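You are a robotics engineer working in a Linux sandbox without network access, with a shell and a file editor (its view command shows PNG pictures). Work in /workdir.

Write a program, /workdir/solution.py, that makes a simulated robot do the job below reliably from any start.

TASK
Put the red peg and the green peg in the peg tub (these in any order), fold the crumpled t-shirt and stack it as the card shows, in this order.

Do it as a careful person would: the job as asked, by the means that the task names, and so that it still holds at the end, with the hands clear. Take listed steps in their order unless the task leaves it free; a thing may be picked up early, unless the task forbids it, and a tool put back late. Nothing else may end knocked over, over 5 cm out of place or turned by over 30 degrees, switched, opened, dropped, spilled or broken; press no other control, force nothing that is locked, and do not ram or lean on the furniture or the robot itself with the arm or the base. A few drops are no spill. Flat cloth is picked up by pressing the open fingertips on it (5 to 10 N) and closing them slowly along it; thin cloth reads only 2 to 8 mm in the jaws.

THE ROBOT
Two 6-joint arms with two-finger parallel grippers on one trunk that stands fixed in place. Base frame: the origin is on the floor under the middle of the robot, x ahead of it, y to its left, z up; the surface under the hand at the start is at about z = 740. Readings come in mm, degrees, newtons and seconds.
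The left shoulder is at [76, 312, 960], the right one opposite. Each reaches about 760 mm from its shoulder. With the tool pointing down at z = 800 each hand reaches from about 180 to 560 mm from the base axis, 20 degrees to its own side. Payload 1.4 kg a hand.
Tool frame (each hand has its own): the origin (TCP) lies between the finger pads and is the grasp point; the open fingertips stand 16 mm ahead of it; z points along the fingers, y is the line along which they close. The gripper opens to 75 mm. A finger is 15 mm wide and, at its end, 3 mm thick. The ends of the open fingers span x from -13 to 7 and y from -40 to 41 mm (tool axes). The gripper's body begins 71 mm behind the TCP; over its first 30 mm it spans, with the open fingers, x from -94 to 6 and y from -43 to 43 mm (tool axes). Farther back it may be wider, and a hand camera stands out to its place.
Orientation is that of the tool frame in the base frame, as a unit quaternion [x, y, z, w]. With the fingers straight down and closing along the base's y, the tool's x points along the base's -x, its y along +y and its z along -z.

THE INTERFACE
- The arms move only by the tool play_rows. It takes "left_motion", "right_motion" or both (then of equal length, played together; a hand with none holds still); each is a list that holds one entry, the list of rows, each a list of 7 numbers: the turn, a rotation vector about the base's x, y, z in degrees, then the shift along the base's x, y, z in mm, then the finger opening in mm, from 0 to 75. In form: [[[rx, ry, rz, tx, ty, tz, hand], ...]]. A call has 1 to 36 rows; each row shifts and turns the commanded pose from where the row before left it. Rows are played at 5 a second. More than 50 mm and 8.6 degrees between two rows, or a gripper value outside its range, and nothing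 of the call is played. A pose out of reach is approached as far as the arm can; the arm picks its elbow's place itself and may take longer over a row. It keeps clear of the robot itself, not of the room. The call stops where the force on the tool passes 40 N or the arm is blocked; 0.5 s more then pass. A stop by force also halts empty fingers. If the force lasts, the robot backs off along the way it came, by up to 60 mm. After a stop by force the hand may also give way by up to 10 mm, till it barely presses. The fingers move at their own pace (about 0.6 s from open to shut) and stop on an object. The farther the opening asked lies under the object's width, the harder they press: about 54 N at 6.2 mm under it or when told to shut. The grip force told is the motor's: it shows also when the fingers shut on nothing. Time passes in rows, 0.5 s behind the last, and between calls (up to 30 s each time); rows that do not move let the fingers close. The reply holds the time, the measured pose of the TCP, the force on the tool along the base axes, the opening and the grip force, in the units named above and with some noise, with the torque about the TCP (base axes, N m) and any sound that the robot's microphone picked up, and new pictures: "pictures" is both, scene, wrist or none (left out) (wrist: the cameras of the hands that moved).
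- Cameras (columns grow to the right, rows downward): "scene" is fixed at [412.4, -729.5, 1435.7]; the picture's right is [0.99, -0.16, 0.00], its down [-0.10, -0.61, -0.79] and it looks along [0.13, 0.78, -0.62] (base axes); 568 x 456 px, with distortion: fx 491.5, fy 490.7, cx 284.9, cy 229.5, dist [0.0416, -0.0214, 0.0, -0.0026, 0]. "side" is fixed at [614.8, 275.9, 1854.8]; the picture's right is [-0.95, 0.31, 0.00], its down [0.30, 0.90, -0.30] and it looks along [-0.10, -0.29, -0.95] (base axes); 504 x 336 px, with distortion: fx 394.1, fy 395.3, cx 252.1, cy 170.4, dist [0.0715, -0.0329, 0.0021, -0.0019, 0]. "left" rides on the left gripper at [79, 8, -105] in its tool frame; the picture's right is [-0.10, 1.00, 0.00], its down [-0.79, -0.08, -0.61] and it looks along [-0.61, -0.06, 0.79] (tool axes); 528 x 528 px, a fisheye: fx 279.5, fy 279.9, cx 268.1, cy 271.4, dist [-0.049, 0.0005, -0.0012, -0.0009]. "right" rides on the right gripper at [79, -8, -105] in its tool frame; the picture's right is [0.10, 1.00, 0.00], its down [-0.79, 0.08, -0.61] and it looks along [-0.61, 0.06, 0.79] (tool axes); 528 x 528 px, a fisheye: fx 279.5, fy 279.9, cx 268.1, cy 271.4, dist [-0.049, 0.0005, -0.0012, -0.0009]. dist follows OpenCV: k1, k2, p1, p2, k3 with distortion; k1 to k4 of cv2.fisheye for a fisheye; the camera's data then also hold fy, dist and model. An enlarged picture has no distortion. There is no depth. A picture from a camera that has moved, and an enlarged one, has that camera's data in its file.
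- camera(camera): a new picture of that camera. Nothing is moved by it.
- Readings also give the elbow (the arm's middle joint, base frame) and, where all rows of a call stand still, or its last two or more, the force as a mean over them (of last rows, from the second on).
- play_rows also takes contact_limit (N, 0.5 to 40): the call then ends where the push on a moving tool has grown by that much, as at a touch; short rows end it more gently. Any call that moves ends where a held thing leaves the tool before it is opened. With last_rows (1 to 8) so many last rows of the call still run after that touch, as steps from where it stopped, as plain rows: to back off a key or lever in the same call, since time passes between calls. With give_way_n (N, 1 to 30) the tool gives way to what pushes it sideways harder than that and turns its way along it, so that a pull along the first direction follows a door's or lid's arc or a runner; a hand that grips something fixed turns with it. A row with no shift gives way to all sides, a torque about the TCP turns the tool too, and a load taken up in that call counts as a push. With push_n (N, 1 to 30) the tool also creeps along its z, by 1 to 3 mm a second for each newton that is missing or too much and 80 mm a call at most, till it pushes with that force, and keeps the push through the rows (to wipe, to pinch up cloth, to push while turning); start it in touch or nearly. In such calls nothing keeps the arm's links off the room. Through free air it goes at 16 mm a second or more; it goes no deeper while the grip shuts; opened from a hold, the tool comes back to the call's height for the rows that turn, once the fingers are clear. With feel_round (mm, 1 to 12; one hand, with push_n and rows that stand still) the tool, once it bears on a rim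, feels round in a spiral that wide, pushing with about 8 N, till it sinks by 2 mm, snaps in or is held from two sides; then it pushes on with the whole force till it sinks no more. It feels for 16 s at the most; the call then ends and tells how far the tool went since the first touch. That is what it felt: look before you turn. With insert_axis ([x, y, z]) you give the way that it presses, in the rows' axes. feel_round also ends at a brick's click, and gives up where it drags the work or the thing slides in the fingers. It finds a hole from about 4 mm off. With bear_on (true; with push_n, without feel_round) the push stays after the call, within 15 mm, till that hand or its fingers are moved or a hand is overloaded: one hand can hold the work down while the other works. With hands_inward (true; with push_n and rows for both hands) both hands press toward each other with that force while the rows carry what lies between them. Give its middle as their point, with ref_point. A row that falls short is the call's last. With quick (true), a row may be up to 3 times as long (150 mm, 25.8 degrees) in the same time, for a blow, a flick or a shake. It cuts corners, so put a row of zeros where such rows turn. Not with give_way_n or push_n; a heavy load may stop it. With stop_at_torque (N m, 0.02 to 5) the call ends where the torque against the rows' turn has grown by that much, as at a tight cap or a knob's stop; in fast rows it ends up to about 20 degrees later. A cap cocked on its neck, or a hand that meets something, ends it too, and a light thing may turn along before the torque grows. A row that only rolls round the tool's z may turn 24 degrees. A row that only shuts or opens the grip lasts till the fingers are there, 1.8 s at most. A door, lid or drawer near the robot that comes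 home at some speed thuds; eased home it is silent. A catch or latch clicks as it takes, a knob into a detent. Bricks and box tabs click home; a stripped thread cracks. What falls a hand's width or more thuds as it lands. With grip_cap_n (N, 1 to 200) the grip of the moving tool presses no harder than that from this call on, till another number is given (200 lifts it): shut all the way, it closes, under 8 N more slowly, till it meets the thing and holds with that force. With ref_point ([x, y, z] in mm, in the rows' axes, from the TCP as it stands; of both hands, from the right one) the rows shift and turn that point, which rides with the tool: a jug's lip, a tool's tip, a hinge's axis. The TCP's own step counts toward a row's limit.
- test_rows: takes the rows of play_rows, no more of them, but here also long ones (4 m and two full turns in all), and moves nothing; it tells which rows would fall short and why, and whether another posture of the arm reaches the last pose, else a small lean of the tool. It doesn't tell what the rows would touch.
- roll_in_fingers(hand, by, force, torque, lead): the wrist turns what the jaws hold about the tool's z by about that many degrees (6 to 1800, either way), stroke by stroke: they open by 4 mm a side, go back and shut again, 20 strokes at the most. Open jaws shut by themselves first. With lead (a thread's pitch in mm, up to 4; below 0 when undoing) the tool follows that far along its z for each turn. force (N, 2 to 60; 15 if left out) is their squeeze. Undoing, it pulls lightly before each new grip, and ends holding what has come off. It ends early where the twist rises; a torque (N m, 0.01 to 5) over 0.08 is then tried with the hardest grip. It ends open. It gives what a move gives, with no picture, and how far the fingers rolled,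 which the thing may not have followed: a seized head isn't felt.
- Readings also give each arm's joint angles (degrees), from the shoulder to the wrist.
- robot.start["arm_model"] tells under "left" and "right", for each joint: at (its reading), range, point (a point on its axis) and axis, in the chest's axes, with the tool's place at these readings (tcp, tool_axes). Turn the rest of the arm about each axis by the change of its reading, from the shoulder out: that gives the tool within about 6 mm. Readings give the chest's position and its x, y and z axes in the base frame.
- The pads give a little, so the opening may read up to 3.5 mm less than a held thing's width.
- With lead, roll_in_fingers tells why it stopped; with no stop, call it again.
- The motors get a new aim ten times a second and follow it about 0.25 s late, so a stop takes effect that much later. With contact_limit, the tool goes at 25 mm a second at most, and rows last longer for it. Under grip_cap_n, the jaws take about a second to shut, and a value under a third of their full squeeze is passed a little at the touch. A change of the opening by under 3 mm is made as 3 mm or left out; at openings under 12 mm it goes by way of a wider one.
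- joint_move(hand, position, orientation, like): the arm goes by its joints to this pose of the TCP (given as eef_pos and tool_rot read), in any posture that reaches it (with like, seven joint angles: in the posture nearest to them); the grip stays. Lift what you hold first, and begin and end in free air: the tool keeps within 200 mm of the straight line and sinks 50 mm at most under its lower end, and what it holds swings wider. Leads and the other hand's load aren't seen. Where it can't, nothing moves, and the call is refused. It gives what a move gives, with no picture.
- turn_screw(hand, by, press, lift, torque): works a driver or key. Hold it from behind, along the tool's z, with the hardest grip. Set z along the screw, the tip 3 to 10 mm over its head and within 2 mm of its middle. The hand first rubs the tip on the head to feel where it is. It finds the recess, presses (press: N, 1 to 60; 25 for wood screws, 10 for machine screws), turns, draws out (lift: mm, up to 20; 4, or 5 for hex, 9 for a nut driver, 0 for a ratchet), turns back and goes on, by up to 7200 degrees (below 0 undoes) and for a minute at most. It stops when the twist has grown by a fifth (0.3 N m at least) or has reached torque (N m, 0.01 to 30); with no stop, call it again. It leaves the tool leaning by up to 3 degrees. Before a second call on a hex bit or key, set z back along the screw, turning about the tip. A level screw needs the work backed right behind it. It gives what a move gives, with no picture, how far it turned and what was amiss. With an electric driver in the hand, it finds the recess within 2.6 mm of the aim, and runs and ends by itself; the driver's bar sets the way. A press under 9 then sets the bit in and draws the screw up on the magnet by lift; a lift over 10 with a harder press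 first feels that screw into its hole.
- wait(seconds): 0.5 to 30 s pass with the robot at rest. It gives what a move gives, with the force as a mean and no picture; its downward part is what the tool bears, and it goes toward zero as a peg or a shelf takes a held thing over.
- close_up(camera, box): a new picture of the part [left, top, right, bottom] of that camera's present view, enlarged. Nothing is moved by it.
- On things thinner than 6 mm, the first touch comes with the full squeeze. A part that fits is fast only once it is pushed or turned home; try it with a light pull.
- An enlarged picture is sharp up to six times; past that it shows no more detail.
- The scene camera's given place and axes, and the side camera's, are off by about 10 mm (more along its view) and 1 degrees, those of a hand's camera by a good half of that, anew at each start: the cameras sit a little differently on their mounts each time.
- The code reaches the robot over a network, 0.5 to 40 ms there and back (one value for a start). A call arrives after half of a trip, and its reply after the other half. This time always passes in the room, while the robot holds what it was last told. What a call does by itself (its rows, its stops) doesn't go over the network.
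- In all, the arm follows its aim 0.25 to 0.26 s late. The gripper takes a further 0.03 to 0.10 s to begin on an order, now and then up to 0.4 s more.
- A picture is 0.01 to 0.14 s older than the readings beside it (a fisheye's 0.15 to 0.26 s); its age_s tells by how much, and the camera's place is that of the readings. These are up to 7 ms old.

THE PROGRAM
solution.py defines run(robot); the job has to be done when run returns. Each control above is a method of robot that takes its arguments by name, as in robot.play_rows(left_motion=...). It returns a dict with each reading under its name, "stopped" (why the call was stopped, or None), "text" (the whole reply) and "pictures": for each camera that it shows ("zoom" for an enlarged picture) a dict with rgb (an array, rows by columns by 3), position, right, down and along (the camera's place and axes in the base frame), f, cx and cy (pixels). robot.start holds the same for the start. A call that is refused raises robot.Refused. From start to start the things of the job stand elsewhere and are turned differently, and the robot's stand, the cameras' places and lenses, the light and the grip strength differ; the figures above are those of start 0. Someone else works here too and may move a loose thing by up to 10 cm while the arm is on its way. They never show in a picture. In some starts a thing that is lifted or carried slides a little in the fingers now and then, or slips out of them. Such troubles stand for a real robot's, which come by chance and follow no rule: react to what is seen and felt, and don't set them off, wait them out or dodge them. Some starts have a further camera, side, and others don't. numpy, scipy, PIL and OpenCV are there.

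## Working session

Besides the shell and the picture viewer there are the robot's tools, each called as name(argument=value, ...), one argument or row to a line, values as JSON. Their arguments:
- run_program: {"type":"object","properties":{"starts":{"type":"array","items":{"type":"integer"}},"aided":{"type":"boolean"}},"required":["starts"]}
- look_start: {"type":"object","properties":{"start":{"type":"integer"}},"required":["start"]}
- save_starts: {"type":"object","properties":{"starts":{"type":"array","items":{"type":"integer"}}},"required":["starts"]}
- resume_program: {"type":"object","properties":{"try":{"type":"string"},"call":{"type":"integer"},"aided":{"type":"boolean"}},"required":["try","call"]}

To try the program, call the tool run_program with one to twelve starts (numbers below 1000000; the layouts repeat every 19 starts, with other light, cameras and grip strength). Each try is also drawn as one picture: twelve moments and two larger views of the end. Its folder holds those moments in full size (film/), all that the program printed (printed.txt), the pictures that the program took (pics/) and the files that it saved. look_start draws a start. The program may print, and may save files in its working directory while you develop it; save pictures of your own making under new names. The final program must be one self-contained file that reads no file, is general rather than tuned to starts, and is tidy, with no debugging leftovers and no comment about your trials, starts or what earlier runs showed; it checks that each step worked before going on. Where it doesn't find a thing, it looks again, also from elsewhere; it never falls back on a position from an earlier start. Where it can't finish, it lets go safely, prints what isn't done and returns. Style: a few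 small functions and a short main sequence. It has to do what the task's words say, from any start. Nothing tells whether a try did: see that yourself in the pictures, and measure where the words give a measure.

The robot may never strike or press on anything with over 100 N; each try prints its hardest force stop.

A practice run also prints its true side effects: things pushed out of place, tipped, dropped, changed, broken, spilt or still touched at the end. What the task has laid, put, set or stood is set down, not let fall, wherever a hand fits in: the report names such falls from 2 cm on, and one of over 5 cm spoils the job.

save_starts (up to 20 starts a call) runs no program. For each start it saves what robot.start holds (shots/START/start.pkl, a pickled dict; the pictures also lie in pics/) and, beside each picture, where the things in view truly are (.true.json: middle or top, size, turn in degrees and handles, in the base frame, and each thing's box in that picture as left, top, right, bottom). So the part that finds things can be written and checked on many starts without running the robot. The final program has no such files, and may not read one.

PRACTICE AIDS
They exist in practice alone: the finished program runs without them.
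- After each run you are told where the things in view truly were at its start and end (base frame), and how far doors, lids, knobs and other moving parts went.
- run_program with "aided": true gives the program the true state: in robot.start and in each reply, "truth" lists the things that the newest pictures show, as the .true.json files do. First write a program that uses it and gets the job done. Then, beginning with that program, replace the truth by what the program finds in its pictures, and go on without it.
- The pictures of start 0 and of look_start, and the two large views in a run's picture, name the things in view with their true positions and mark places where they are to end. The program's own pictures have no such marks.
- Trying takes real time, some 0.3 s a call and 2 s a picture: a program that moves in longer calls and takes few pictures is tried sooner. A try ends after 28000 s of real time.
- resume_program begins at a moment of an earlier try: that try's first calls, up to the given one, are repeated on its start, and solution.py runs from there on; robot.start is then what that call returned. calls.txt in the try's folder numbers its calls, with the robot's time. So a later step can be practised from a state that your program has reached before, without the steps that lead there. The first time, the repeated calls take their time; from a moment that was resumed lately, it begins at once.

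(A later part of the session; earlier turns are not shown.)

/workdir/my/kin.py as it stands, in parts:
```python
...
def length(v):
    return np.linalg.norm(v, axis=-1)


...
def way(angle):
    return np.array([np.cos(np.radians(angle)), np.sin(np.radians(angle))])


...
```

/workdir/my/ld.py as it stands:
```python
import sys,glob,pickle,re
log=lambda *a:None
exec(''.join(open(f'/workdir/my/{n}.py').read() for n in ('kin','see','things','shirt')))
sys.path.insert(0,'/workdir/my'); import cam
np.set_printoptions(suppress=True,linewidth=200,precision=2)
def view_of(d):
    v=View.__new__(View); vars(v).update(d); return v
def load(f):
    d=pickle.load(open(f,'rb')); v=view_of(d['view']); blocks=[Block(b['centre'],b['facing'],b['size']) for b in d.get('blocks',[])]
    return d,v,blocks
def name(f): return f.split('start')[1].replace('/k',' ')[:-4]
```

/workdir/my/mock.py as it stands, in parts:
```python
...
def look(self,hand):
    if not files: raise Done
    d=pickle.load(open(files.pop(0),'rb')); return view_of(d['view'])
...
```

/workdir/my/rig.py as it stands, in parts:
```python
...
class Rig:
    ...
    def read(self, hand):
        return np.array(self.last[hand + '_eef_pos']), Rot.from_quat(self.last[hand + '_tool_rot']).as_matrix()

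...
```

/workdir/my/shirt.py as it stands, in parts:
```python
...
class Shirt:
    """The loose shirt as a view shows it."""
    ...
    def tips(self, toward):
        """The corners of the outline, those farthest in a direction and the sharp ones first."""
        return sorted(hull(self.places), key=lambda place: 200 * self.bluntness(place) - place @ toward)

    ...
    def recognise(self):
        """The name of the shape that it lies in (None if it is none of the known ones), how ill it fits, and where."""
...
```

run_program(
  starts=[0,1,2,3,4,6,7,8,11,12,15,17],
  aided=true,
)

```text
start 0: the program ran to its end; ended at 292 s after 187 calls; force stops 0; side effects: none; picture: runs/036_start0/film.png
truly, at the start (base frame, mm): red peg middle [528.0, 279.0, 747.0], turned -81.0 degrees; peg tub top [612.0, 145.0, 744.0], turned -69.0 degrees; green peg middle [588.0, 2.0, 747.0], turned -97.0 degrees; yellow t-shirt middle [423.0, -103.0, 768.0], its own corners (two of the hem, then the upper outer ends) [[411.0, -158.0, 741.0], [335.0, -71.0, 742.0], [332.0, -78.0, 742.0], [473.0, -118.0, 741.0]], the middle of its top edge [469.0, -44.0, 745.0], 19% lying open; folded yellow t-shirt middle [338.0, 155.0, 771.0], turned -91.0 degrees; folded yellow t-shirt middle [348.0, 145.0, 750.0], turned -93.0 degrees; peg tub middle [612.0, 145.0, 762.0], turned -69.0 degrees
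truly, at the end (base frame, mm): red peg middle [611.0, 157.0, 751.0], turned -39.0 degrees; peg tub top [612.0, 145.0, 744.0], turned -69.0 degrees; green peg middle [619.0, 127.0, 751.0], turned -44.0 degrees; yellow t-shirt middle [332.0, -154.0, 753.0], its own corners (two of the hem, then the upper outer ends) [[233.0, -128.0, 771.0], [318.0, -270.0, 745.0], [285.0, -170.0, 755.0], [397.0, -159.0, 752.0]], the middle of its top edge [300.0, -259.0, 742.0], 28% lying open; folded yellow t-shirt middle [338.0, 155.0, 771.0], turned -91.0 degrees; folded yellow t-shirt middle [348.0, 145.0, 750.0], turned -93.0 degrees
[] 1

start 1: the program ran to its end; ended at 387 s after 228 calls; force stops 0; side effects: none; picture: runs/036_start1/film.png
truly, at the start (base frame, mm): red peg middle [544.0, 384.0, 747.0], turned 161.0 degrees; peg tub top [602.0, 241.0, 744.0], turned -93.0 degrees; green peg middle [524.0, 64.0, 747.0], turned -139.0 degrees; yellow t-shirt middle [431.0, -85.0, 768.0], its own corners (two of the hem, then the upper outer ends) [[399.0, -131.0, 741.0], [363.0, -20.0, 742.0], [358.0, -26.0, 742.0], [472.0, -118.0, 741.0]], the middle of its top edge [497.0, -49.0, 745.0], 19% lying open; folded yellow t-shirt middle [289.0, 263.0, 771.0], turned -81.0 degrees; folded yellow t-shirt middle [303.0, 264.0, 750.0], turned -83.0 degrees
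truly, at the end (base frame, mm): red peg middle [600.0, 251.0, 751.0], turned -75.0 degrees; peg tub top [602.0, 241.0, 744.0], turned -93.0 degrees; green peg middle [597.0, 238.0, 766.0], turned 103.0 degrees; yellow t-shirt middle [333.0, -357.0, 752.0], its own corners (two of the hem, then the upper outer ends) [[293.0, -313.0, 742.0], [332.0, -99.0, 742.0], [438.0, -379.0, 755.0], [209.0, -556.0, 746.0]], the middle of its top edge [442.0, -465.0, 743.0], 56% lying open; folded yellow t-shirt middle [289.0, 263.0, 771.0], turned -81.0 degrees; folded yellow t-shirt middle [303.0, 264.0, 750.0], turned -83.0 degrees; peg tub middle [602.0, 241.0, 762.0], turned -93.0 degrees
[] 0

start 2: the program ran to its end; ended at 347 s after 222 calls; force stops 0; side effects: none; picture: runs/036_start2/film.png
truly, at the start (base frame, mm): red peg middle [480.0, 167.0, 747.0], turned -90.0 degrees; peg tub top [523.0, 34.0, 744.0], turned -121.0 degrees; green peg middle [539.0, 221.0, 747.0], turned -96.0 degrees; yellow t-shirt middle [417.0, -168.0, 768.0], its own corners (two of the hem, then the upper outer ends) [[378.0, -209.0, 741.0], [358.0, -96.0, 742.0], [352.0, -100.0, 742.0], [452.0, -206.0, 741.0]], the middle of its top edge [487.0, -141.0, 745.0], 19% lying open; folded yellow t-shirt middle [280.0, 123.0, 771.0], turned -87.0 degrees; folded yellow t-shirt middle [293.0, 118.0, 750.0], turned -90.0 degrees; peg tub middle [523.0, 34.0, 762.0], turned -121.0 degrees
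truly, at the end (base frame, mm): red peg middle [537.0, 47.0, 751.0], turned 73.0 degrees; peg tub top [523.0, 34.0, 744.0], turned -121.0 degrees; green peg middle [511.0, 28.0, 751.0], turned -114.0 degrees; yellow t-shirt middle [343.0, -391.0, 746.0], its own corners (two of the hem, then the upper outer ends) [[361.0, -330.0, 742.0], [236.0, -143.0, 748.0], [551.0, -282.0, 751.0], [240.0, -645.0, 750.0]], the middle of its top edge [459.0, -520.0, 742.0], 74% lying open; folded yellow t-shirt middle [280.0, 123.0, 771.0], turned -87.0 degrees; folded yellow t-shirt middle [293.0, 118.0, 750.0], turned -90.0 degrees; peg tub middle [523.0, 34.0, 762.0], turned -121.0 degrees
[] 0

start 3: the program ran to its end; ended at 352 s after 218 calls; force stops 0; side effects: none; picture: runs/036_start3/film.png
truly, at the start (base frame, mm): red peg middle [661.0, 269.0, 747.0], turned 1.0 degrees; peg tub top [607.0, 151.0, 744.0], turned -76.0 degrees; green peg middle [460.0, -35.0, 747.0], turned -133.0 degrees; yellow t-shirt middle [430.0, -224.0, 768.0], its own corners (two of the hem, then the upper outer ends) [[395.0, -268.0, 741.0], [365.0, -157.0, 742.0], [359.0, -162.0, 742.0], [469.0, -259.0, 741.0]], the middle of its top edge [497.0, -191.0, 745.0], 19% lying open; folded yellow t-shirt middle [336.0, 130.0, 771.0], turned -87.0 degrees; folded yellow t-shirt middle [349.0, 125.0, 750.0], turned -89.0 degrees
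truly, at the end (base frame, mm): red peg middle [605.0, 165.0, 751.0], turned -54.0 degrees; peg tub top [607.0, 151.0, 744.0], turned -76.0 degrees; green peg middle [615.0, 138.0, 766.0], turned -58.0 degrees; yellow t-shirt middle [345.0, -348.0, 745.0], its own corners (two of the hem, then the upper outer ends) [[503.0, -166.0, 742.0], [244.0, -106.0, 756.0], [365.0, -407.0, 751.0], [523.0, -500.0, 742.0]], the middle of its top edge [266.0, -530.0, 742.0], 76% lying open; folded yellow t-shirt middle [336.0, 130.0, 771.0], turned -87.0 degrees; folded yellow t-shirt middle [349.0, 125.0, 750.0], turned -89.0 degrees
[] 0

start 4: the program ran to its end; ended at 346 s after 215 calls; force stops 0; side effects: none; picture: runs/036_start4/film.png
truly, at the start (base frame, mm): red peg middle [512.0, 42.0, 747.0], turned -105.0 degrees; peg tub top [638.0, 106.0, 744.0], turned -98.0 degrees; green peg middle [422.0, 256.0, 747.0], turned -151.0 degrees; yellow t-shirt middle [508.0, -284.0, 768.0], its own corners (two of the hem, then the upper outer ends) [[485.0, -335.0, 741.0], [429.0, -234.0, 742.0], [425.0, -240.0, 742.0], [555.0, -308.0, 741.0]], the middle of its top edge [566.0, -236.0, 745.0], 19% lying open; folded yellow t-shirt middle [330.0, 106.0, 771.0], turned -91.0 degrees; folded yellow t-shirt middle [340.0, 96.0, 750.0], turned -94.0 degrees
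truly, at the end (base frame, mm): red peg middle [638.0, 115.0, 751.0], turned -47.0 degrees; peg tub top [638.0, 106.0, 744.0], turned -98.0 degrees; green peg middle [635.0, 92.0, 751.0], turned 131.0 degrees; yellow t-shirt middle [345.0, -364.0, 746.0], its own corners (two of the hem, then the upper outer ends) [[460.0, -169.0, 742.0], [222.0, -121.0, 750.0], [374.0, -425.0, 747.0], [529.0, -514.0, 743.0]], the middle of its top edge [271.0, -549.0, 742.0], 72% lying open; folded yellow t-shirt middle [330.0, 106.0, 771.0], turned -91.0 degrees; folded yellow t-shirt middle [340.0, 96.0, 750.0], turned -94.0 degrees
[] 0

start 6: the program ran to its end; ended at 394 s after 256 calls; force stops 1, the hardest at 40 N; side effects: none; picture: runs/036_start6/film.png
truly, at the start (base frame, mm): red peg middle [491.0, 198.0, 747.0], turned -164.0 degrees; peg tub top [558.0, 88.0, 744.0], turned -90.0 degrees; green peg middle [468.0, -95.0, 747.0], turned -135.0 degrees; yellow t-shirt middle [350.0, -276.0, 768.0], its own corners (two of the hem, then the upper outer ends) [[327.0, -327.0, 741.0], [270.0, -227.0, 742.0], [266.0, -233.0, 742.0], [396.0, -300.0, 741.0]], the middle of its top edge [406.0, -227.0, 745.0], 19% lying open; folded yellow t-shirt middle [287.0, 130.0, 771.0], turned -89.0 degrees; folded yellow t-shirt middle [298.0, 123.0, 750.0], turned -91.0 degrees; peg tub middle [558.0, 88.0, 762.0], turned -90.0 degrees
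truly, at the end (base frame, mm): red peg middle [549.0, 101.0, 751.0], turned -97.0 degrees; peg tub top [558.0, 88.0, 744.0], turned -90.0 degrees; green peg middle [581.0, 70.0, 751.0], turned -108.0 degrees; yellow t-shirt middle [329.0, -407.0, 747.0], its own corners (two of the hem, then the upper outer ends) [[266.0, -139.0, 761.0], [489.0, -275.0, 742.0], [410.0, -595.0, 741.0], [426.0, -390.0, 745.0]], the middle of its top edge [292.0, -597.0, 757.0], 60% lying open; folded yellow t-shirt middle [287.0, 130.0, 771.0], turned -89.0 degrees; folded yellow t-shirt middle [298.0, 123.0, 750.0], turned -91.0 degrees; peg tub middle [558.0, 88.0, 762.0], turned -90.0 degrees
[] 0

start 7: the program ran to its end; ended at 316 s after 224 calls; force stops 0; side effects: none; picture: runs/036_start7/film.png
truly, at the start (base frame, mm): red peg middle [656.0, 147.0, 747.0], turned -7.0 degrees; peg tub top [588.0, -114.0, 744.0], turned -103.0 degrees; green peg middle [392.0, -62.0, 747.0], turned -124.0 degrees; yellow t-shirt middle [483.0, -253.0, 768.0], its own corners (two of the hem, then the upper outer ends) [[471.0, -308.0, 741.0], [395.0, -222.0, 742.0], [392.0, -229.0, 742.0], [533.0, -267.0, 741.0]], the middle of its top edge [528.0, -193.0, 745.0], 19% lying open; peg tub middle [588.0, -114.0, 762.0], turned -103.0 degrees; folded yellow t-shirt middle [339.0, 109.0, 771.0], turned -86.0 degrees; folded yellow t-shirt middle [352.0, 104.0, 750.0], turned -89.0 degrees
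truly, at the end (base frame, mm): red peg middle [584.0, -98.0, 751.0], turned -54.0 degrees; peg tub top [585.0, -115.0, 744.0], turned -101.0 degrees; green peg middle [579.0, -134.0, 762.0], turned -114.0 degrees; yellow t-shirt middle [340.0, -168.0, 753.0], its own corners (two of the hem, then the upper outer ends) [[328.0, -198.0, 793.0], [390.0, -222.0, 784.0], [302.0, -191.0, 749.0], [414.0, -189.0, 751.0]], the middle of its top edge [330.0, -274.0, 742.0], 27% lying open; folded yellow t-shirt middle [339.0, 109.0, 771.0], turned -86.0 degrees; folded yellow t-shirt middle [352.0, 104.0, 750.0], turned -89.0 degrees
[] 2

start 8: the program ran to its end; ended at 342 s after 227 calls; force stops 0; side effects: none; picture: runs/036_start8/film.png
truly, at the start (base frame, mm): red peg middle [514.0, 354.0, 747.0], turned -82.0 degrees; peg tub top [655.0, 145.0, 744.0], turned -97.0 degrees; green peg middle [534.0, 137.0, 747.0], turned -96.0 degrees; yellow t-shirt middle [383.0, -155.0, 768.0], its own corners (two of the hem, then the upper outer ends) [[352.0, -201.0, 741.0], [315.0, -92.0, 742.0], [309.0, -97.0, 742.0], [424.0, -187.0, 741.0]], the middle of its top edge [449.0, -118.0, 745.0], 19% lying open; folded yellow t-shirt middle [285.0, 207.0, 771.0], turned -95.0 degrees; folded yellow t-shirt middle [295.0, 194.0, 750.0], turned -97.0 degrees
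truly, at the end (base frame, mm): red peg middle [660.0, 164.0, 751.0], turned -46.0 degrees; peg tub top [655.0, 145.0, 744.0], turned -97.0 degrees; green peg middle [653.0, 136.0, 751.0], turned -54.0 degrees; yellow t-shirt middle [358.0, -160.0, 753.0], its own corners (two of the hem, then the upper outer ends) [[348.0, -220.0, 755.0], [399.0, -194.0, 782.0], [330.0, -177.0, 753.0], [422.0, -222.0, 745.0]], the middle of its top edge [351.0, -279.0, 742.0], 29% lying open; folded yellow t-shirt middle [285.0, 207.0, 771.0], turned -95.0 degrees; folded yellow t-shirt middle [295.0, 194.0, 750.0], turned -97.0 degrees
[] 2

start 11: the program ran to its end; ended at 255 s after 172 calls; force stops 0; side effects: none; picture: runs/036_start11/film.png
truly, at the start (base frame, mm): red peg middle [514.0, 268.0, 747.0], turned 62.0 degrees; peg tub top [624.0, 158.0, 744.0], turned -73.0 degrees; green peg middle [583.0, -59.0, 747.0], turned -95.0 degrees; yellow t-shirt middle [472.0, -200.0, 768.0], its own corners (two of the hem, then the upper outer ends) [[454.0, -253.0, 741.0], [389.0, -158.0, 742.0], [385.0, -165.0, 742.0], [521.0, -220.0, 741.0]], the middle of its top edge [525.0, -147.0, 745.0], 19% lying open; folded yellow t-shirt middle [338.0, 93.0, 771.0], turned -81.0 degrees; folded yellow t-shirt middle [352.0, 92.0, 750.0], turned -84.0 degrees
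truly, at the end (base frame, mm): red peg middle [622.0, 170.0, 751.0], turned 102.0 degrees; peg tub top [624.0, 158.0, 744.0], turned -73.0 degrees; green peg middle [654.0, 157.0, 751.0], turned -80.0 degrees; yellow t-shirt middle [308.0, -338.0, 748.0], its own corners (two of the hem, then the upper outer ends) [[221.0, -101.0, 760.0], [366.0, -132.0, 758.0], [265.0, -472.0, 762.0], [341.0, -418.0, 745.0]], the middle of its top edge [295.0, -526.0, 742.0], 53% lying open; folded yellow t-shirt middle [338.0, 93.0, 771.0], turned -81.0 degrees; folded yellow t-shirt middle [352.0, 92.0, 750.0], turned -84.0 degrees
[] 1

start 12: the program ran to its end; ended at 349 s after 223 calls; force stops 0; side effects: none; picture: runs/036_start12/film.png
truly, at the start (base frame, mm): red peg middle [578.0, 63.0, 747.0], turned 88.0 degrees; peg tub top [690.0, 37.0, 744.0], turned -78.0 degrees; green peg middle [407.0, -87.0, 747.0], turned -104.0 degrees; yellow t-shirt middle [485.0, -233.0, 768.0], its own corners (two of the hem, then the upper outer ends) [[442.0, -269.0, 741.0], [435.0, -154.0, 742.0], [428.0, -157.0, 742.0], [516.0, -274.0, 741.0]], the middle of its top edge [558.0, -213.0, 745.0], 19% lying open; folded yellow t-shirt middle [330.0, 93.0, 771.0], turned -86.0 degrees; folded yellow t-shirt middle [344.0, 88.0, 750.0], turned -88.0 degrees
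truly, at the end (base frame, mm): red peg middle [688.0, 48.0, 751.0], turned 155.0 degrees; peg tub top [690.0, 37.0, 744.0], turned -78.0 degrees; green peg middle [697.0, 17.0, 751.0], turned -25.0 degrees; yellow t-shirt middle [340.0, -412.0, 754.0], its own corners (two of the hem, then the upper outer ends) [[314.0, -228.0, 743.0], [353.0, -211.0, 742.0], [303.0, -444.0, 741.0], [394.0, -468.0, 741.0]], the middle of its top edge [299.0, -608.0, 742.0], 41% lying open; folded yellow t-shirt middle [330.0, 93.0, 771.0], turned -86.0 degrees; folded yellow t-shirt middle [344.0, 88.0, 750.0], turned -88.0 degrees
[] 0

start 15: the program ran to its end; ended at 362 s after 228 calls; force stops 0; side effects: none; picture: runs/036_start15/film.png
truly, at the start (base frame, mm): red peg middle [566.0, 199.0, 747.0], turned -28.0 degrees; peg tub top [617.0, 52.0, 744.0], turned -87.0 degrees; green peg middle [383.0, -14.0, 747.0], turned 146.0 degrees; yellow t-shirt middle [438.0, -199.0, 768.0], its own corners (two of the hem, then the upper outer ends) [[401.0, -241.0, 741.0], [377.0, -128.0, 742.0], [371.0, -133.0, 742.0], [475.0, -236.0, 741.0]], the middle of its top edge [507.0, -170.0, 745.0], 19% lying open; folded yellow t-shirt middle [295.0, 176.0, 771.0], turned -98.0 degrees; folded yellow t-shirt middle [304.0, 161.0, 750.0], turned -101.0 degrees; peg tub middle [617.0, 52.0, 762.0], turned -87.0 degrees
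truly, at the end (base frame, mm): red peg middle [616.0, 65.0, 751.0], turned -36.0 degrees; peg tub top [617.0, 52.0, 744.0], turned -87.0 degrees; green peg middle [622.0, 29.0, 751.0], turned 134.0 degrees; yellow t-shirt middle [336.0, -359.0, 752.0], its own corners (two of the hem, then the upper outer ends) [[285.0, -311.0, 741.0], [316.0, -105.0, 742.0], [462.0, -381.0, 745.0], [279.0, -513.0, 741.0]], the middle of its top edge [404.0, -500.0, 743.0], 53% lying open; folded yellow t-shirt middle [295.0, 176.0, 771.0], turned -98.0 degrees; folded yellow t-shirt middle [304.0, 161.0, 750.0], turned -101.0 degrees
[] 0

start 17: the program ran to its end; ended at 349 s after 225 calls; force stops 0; side effects: none; picture: runs/036_start17/film.png
truly, at the start (base frame, mm): red peg middle [552.0, 112.0, 747.0], turned -114.0 degrees; peg tub top [583.0, -26.0, 744.0], turned -28.0 degrees; green peg middle [567.0, 277.0, 747.0], turned 164.0 degrees; yellow t-shirt middle [463.0, -197.0, 768.0], its own corners (two of the hem, then the upper outer ends) [[438.0, -247.0, 741.0], [386.0, -144.0, 742.0], [382.0, -150.0, 742.0], [508.0, -224.0, 741.0]], the middle of its top edge [523.0, -152.0, 745.0], 19% lying open; folded yellow t-shirt middle [313.0, 180.0, 771.0], turned -88.0 degrees; peg tub middle [583.0, -26.0, 762.0], turned -28.0 degrees; folded yellow t-shirt middle [324.0, 173.0, 750.0], turned -91.0 degrees
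truly, at the end (base frame, mm): red peg middle [580.0, -21.0, 751.0], turned 177.0 degrees; peg tub top [583.0, -26.0, 744.0], turned -28.0 degrees; green peg middle [585.0, -58.0, 751.0], turned 162.0 degrees; yellow t-shirt middle [357.0, -334.0, 746.0], its own corners (two of the hem, then the upper outer ends) [[312.0, -113.0, 755.0], [449.0, -111.0, 742.0], [544.0, -433.0, 750.0], [413.0, -443.0, 755.0]], the middle of its top edge [311.0, -515.0, 742.0], 66% lying open; folded yellow t-shirt middle [313.0, 180.0, 771.0], turned -88.0 degrees; folded yellow t-shirt middle [324.0, 173.0, 750.0], turned -91.0 degrees
[] 0
```

```bash
cd /workdir; cat > my/chain.py <<'E'
exec(open('/workdir/my/ld.py').read())
import itertools
for st,fs in itertools.groupby(sorted(glob.glob('/workdir/runs/%s_start*/k*look.pkl'%sys.argv[1]),key=lambda f:(int(f.split('start')[1].split('/')[0]),f)),key=lambda f:f.split('start')[1].split('/')[0]):
  out=[]
  for f in fs:
    d,v,b=load(f); s=Shirt(v,b); t=d['truth']
    if not t: continue
    P=np.array(t['own_corners']+[t['neck']])[:,:2]; N=['H1','H2','S1','S2','N']
    L,R=s.tips(way(90))[0],s.tips(way(-90))[0]
    who=lambda q:(lambda n,g:n if g<45 else n.lower())(N[length(P-q).argmin()],length(P-q).min())
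    shape,mis,flat=s.recognise()
    out.append('%s:%s-%s%s'%(f.split('/k')[-1][:2].lstrip('0'),who(L),who(R),' '+shape[:4].upper()+'^v'[1-int(s.shows_print)]+('%.0f'%(100*mis) if shape=='flat' else '') if shape else ''))
  print(st.rjust(2),' | '.join(out))
E
python3 my/chain.py 036; cat > my/after.py <<'E'
"""files of the looks that follow a log line starting with a word"""
import sys,glob,re
run,word=sys.argv[1:3]
for d in sorted(glob.glob('/workdir/runs/%s_start*'%run),key=lambda d:int(d.split('start')[1])):
    flag=False
    for l in open(d+'/log.txt'):
        if l.startswith(word): flag=True
        if l.startswith('##') and flag:
            flag=False; print(d[9:]+'/k%02d_*'%int(l.split()[1]))
E
H=3 G="(170,-660),(680,-40)" python3 my/show.py 2.3 7 $(python3 my/after.py 036 turn | sed 's/\*/[a-z]*/' | xargs -n1 -I{} sh -c 'ls {}')
```

```text
 0 1:n-h1 | 2:h1-S1 | 3:S2-S1 | 4:S1-S2 | 5:S1-S2 YOKE^ | 6:H1-s1 | 7:H1-S1 DIAG^ | 8:H1-n FLATv2
 1 1:h2-h1 | 2:h1-S1 | 3:H1-S1 | 4:H1-S1 DIAG^ | 5:H1-n FLATv2 | 6:h2-N | 7:S1-S2 | 8:S1-S2 YOKEv | 9:H1-n | 10:H1-S1 | 11:S2-S1 | 12:S2-S1 YOKEv
 2 1:n-h1 | 2:h1-S1 | 3:H1-S1 | 4:H1-S1 DIAG^ | 5:H1-n FLATv2 | 6:H1-N FLAT^2 | 7:h2-s1 | 8:n-H2 | 9:S2-H2 | 10:S2-H2 | 11:S2-H2 MIRRv | 12:H2-S2
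 3 1:h2-h1 | 2:h1-S1 | 3:S2-S1 | 4:S2-S1 YOKEv | 5:H2-S2 | 6:H2-S2 DIAGv | 7:H2-n FLAT^2 | 8:h1-n | 9:S2-S1 | 10:S2-S1 YOKEv | 11:H2-S2 | 12:H2-S2 DIAGv
 4 1:h2-s2 | 2:h1-S1 | 3:h1-S1 | 4:h1-S1 | 5:h1-s1 | 6:h1-s1 | 7:H1-n | 8:H1-s1 | 9:S2-S1 | 10:S2-S1 YOKEv | 11:H2-S2 | 12:H2-S2 DIAGv
 6 1:h2-h1 | 2:h1-S1 | 3:H1-S1 | 4:H1-S1 DIAG^ | 5:H1-n FLATv1 | 6:h2-N | 7:h2-n | 8:h2-n | 9:h2-S2 | 10:S1-S2 | 11:S1-S2 YOKE^ | 12:H1-n
 7 1:h2-h1 | 2:h1-S1 | 3:h1-S1 | 4:H1-S1 DIAG^ | 5:H1-n FLATv2 | 6:h2-n FLAT^5 | 7:H1-n FLATv1 | 8:H1-n FLAT^2 | 9:H2-n FLATv1
 8 1:h2-h1 | 2:h1-S1 | 3:S2-S1 | 4:S2-S1 YOKEv | 5:H2-S2 | 6:H2-S2 | 7:H2-S2 | 8:H2-S2 DIAGv | 9:H2-n FLAT^2 | 10:H2-n FLATv2
11 1:n-s2 | 2:h1-s1 | 3:H1-s1 | 4:H1-s1 | 5:H1-S1 | 6:H1-S1 DIAGv | 7:H1-n FLATv3
12 1:h2-h1 | 2:h1-S1 | 3:S2-S1 | 4:S2-S1 YOKEv | 5:H2-n | 6:H2-n | 7:H2-S2 | 8:H2-S2 DIAGv | 9:H2-n FLAT^3 | 10:h1-n FLAT^4 | 11:H2-N FLAT^2 | 12:H1-N
15 1:h2-h1 | 2:h1-S1 | 3:S2-S1 | 4:S2-S1 YOKEv | 5:H2-S2 | 6:H2-S2 DIAGv | 7:H2-N FLAT^1 | 8:h1-N FLATv7 | 9:H2-N FLAT^2 | 10:h1-n | 11:S2-S1 | 12:S2-S1 YOKEv
17 1:h2-h1 | 2:h1-S1 | 3:S2-S1 | 4:H1-S1 | 5:S2-S1 | 6:H1-S1 | 7:S1-H1 | 8:S1-H1 MIRRv | 9:H1-S1 | 10:H1-S1 DIAGv | 11:H1-n FLATv1 | 12:H1-n FLAT^1xargs: warning: options --max-args and --replace/-I/-i are mutually exclusive, ignoring previous --max-args value
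```

View /workdir/my/a.png

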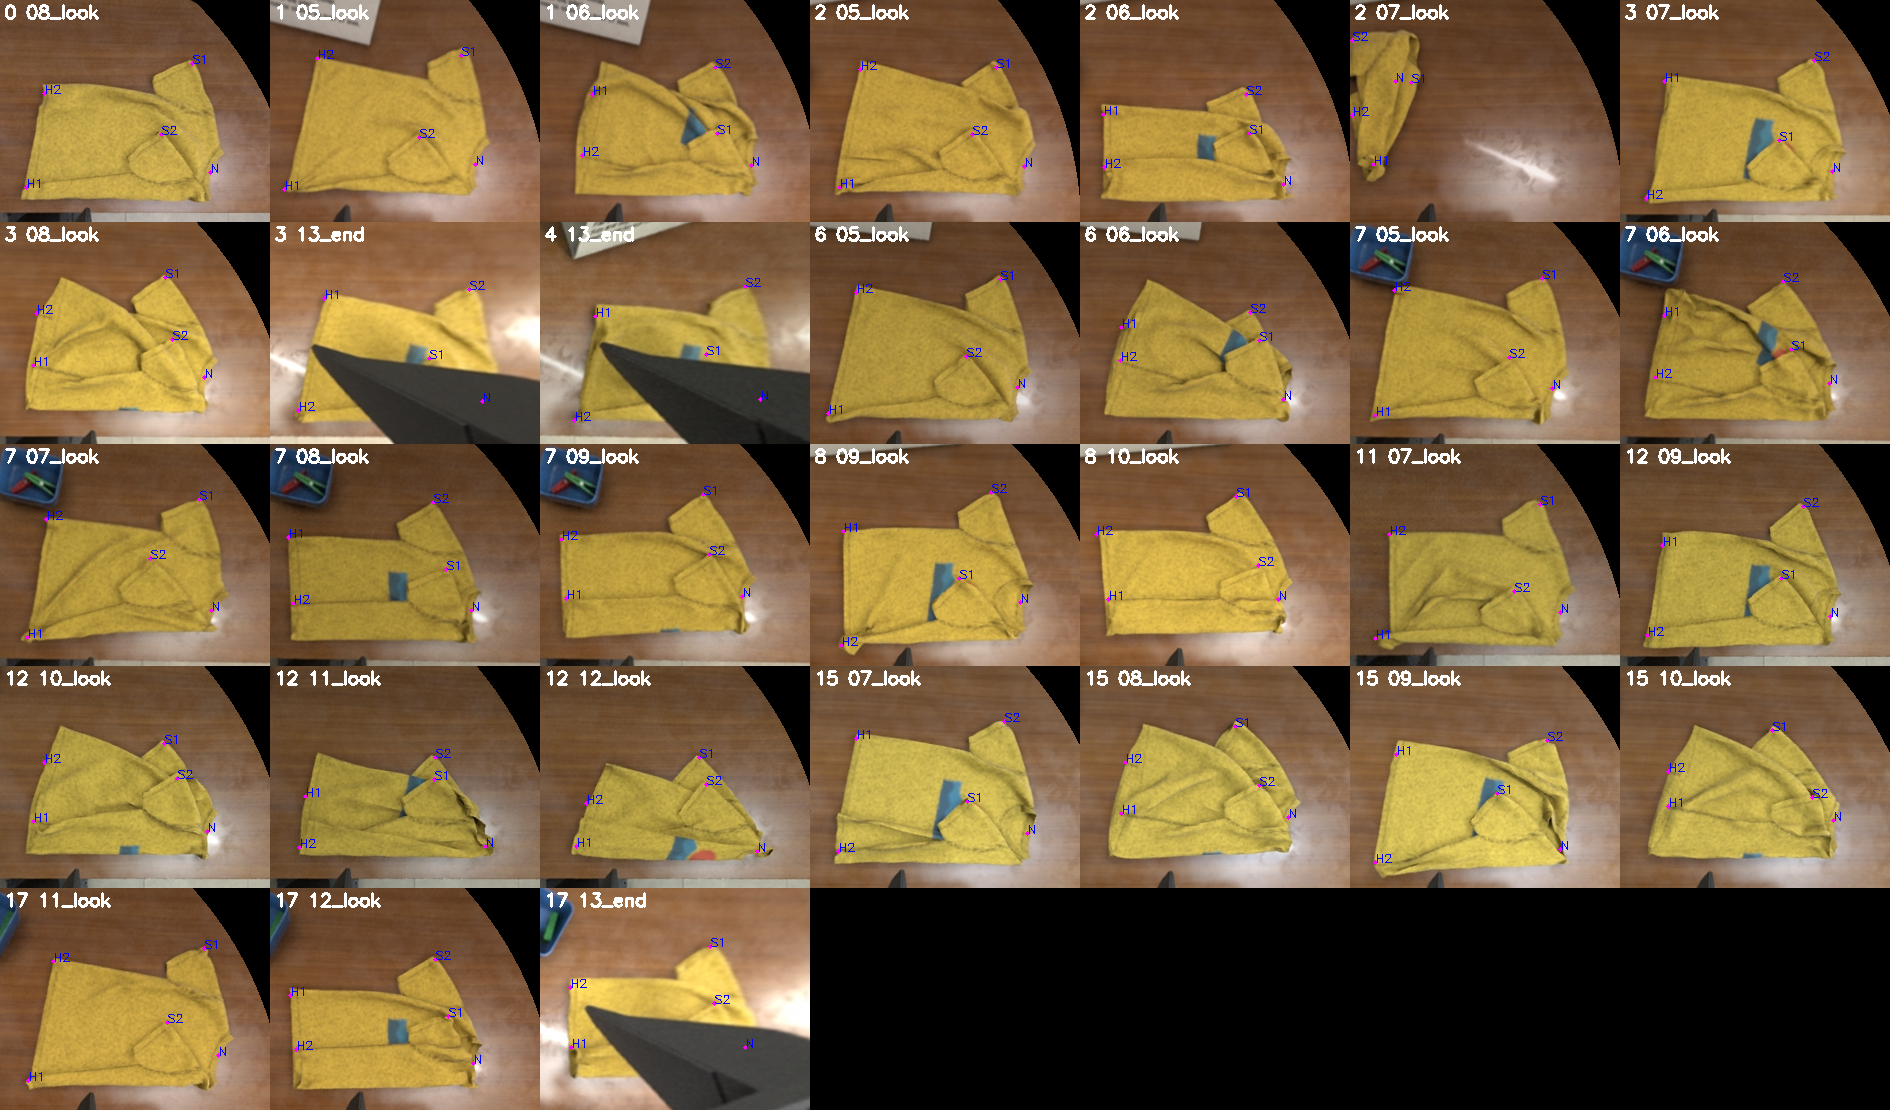

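```bash
cd /workdir; wc -l my/{kin,see,rig,things,pegs,shirt,spread,fold,dev,m2}.py
```

```text
  119 my/kin.py
  203 my/see.py
  163 my/rig.py
   97 my/things.py
   86 my/pegs.py
   87 my/shirt.py
  164 my/spread.py
   96 my/fold.py
   58 my/dev.py
   33 my/m2.py
 1106 total
```

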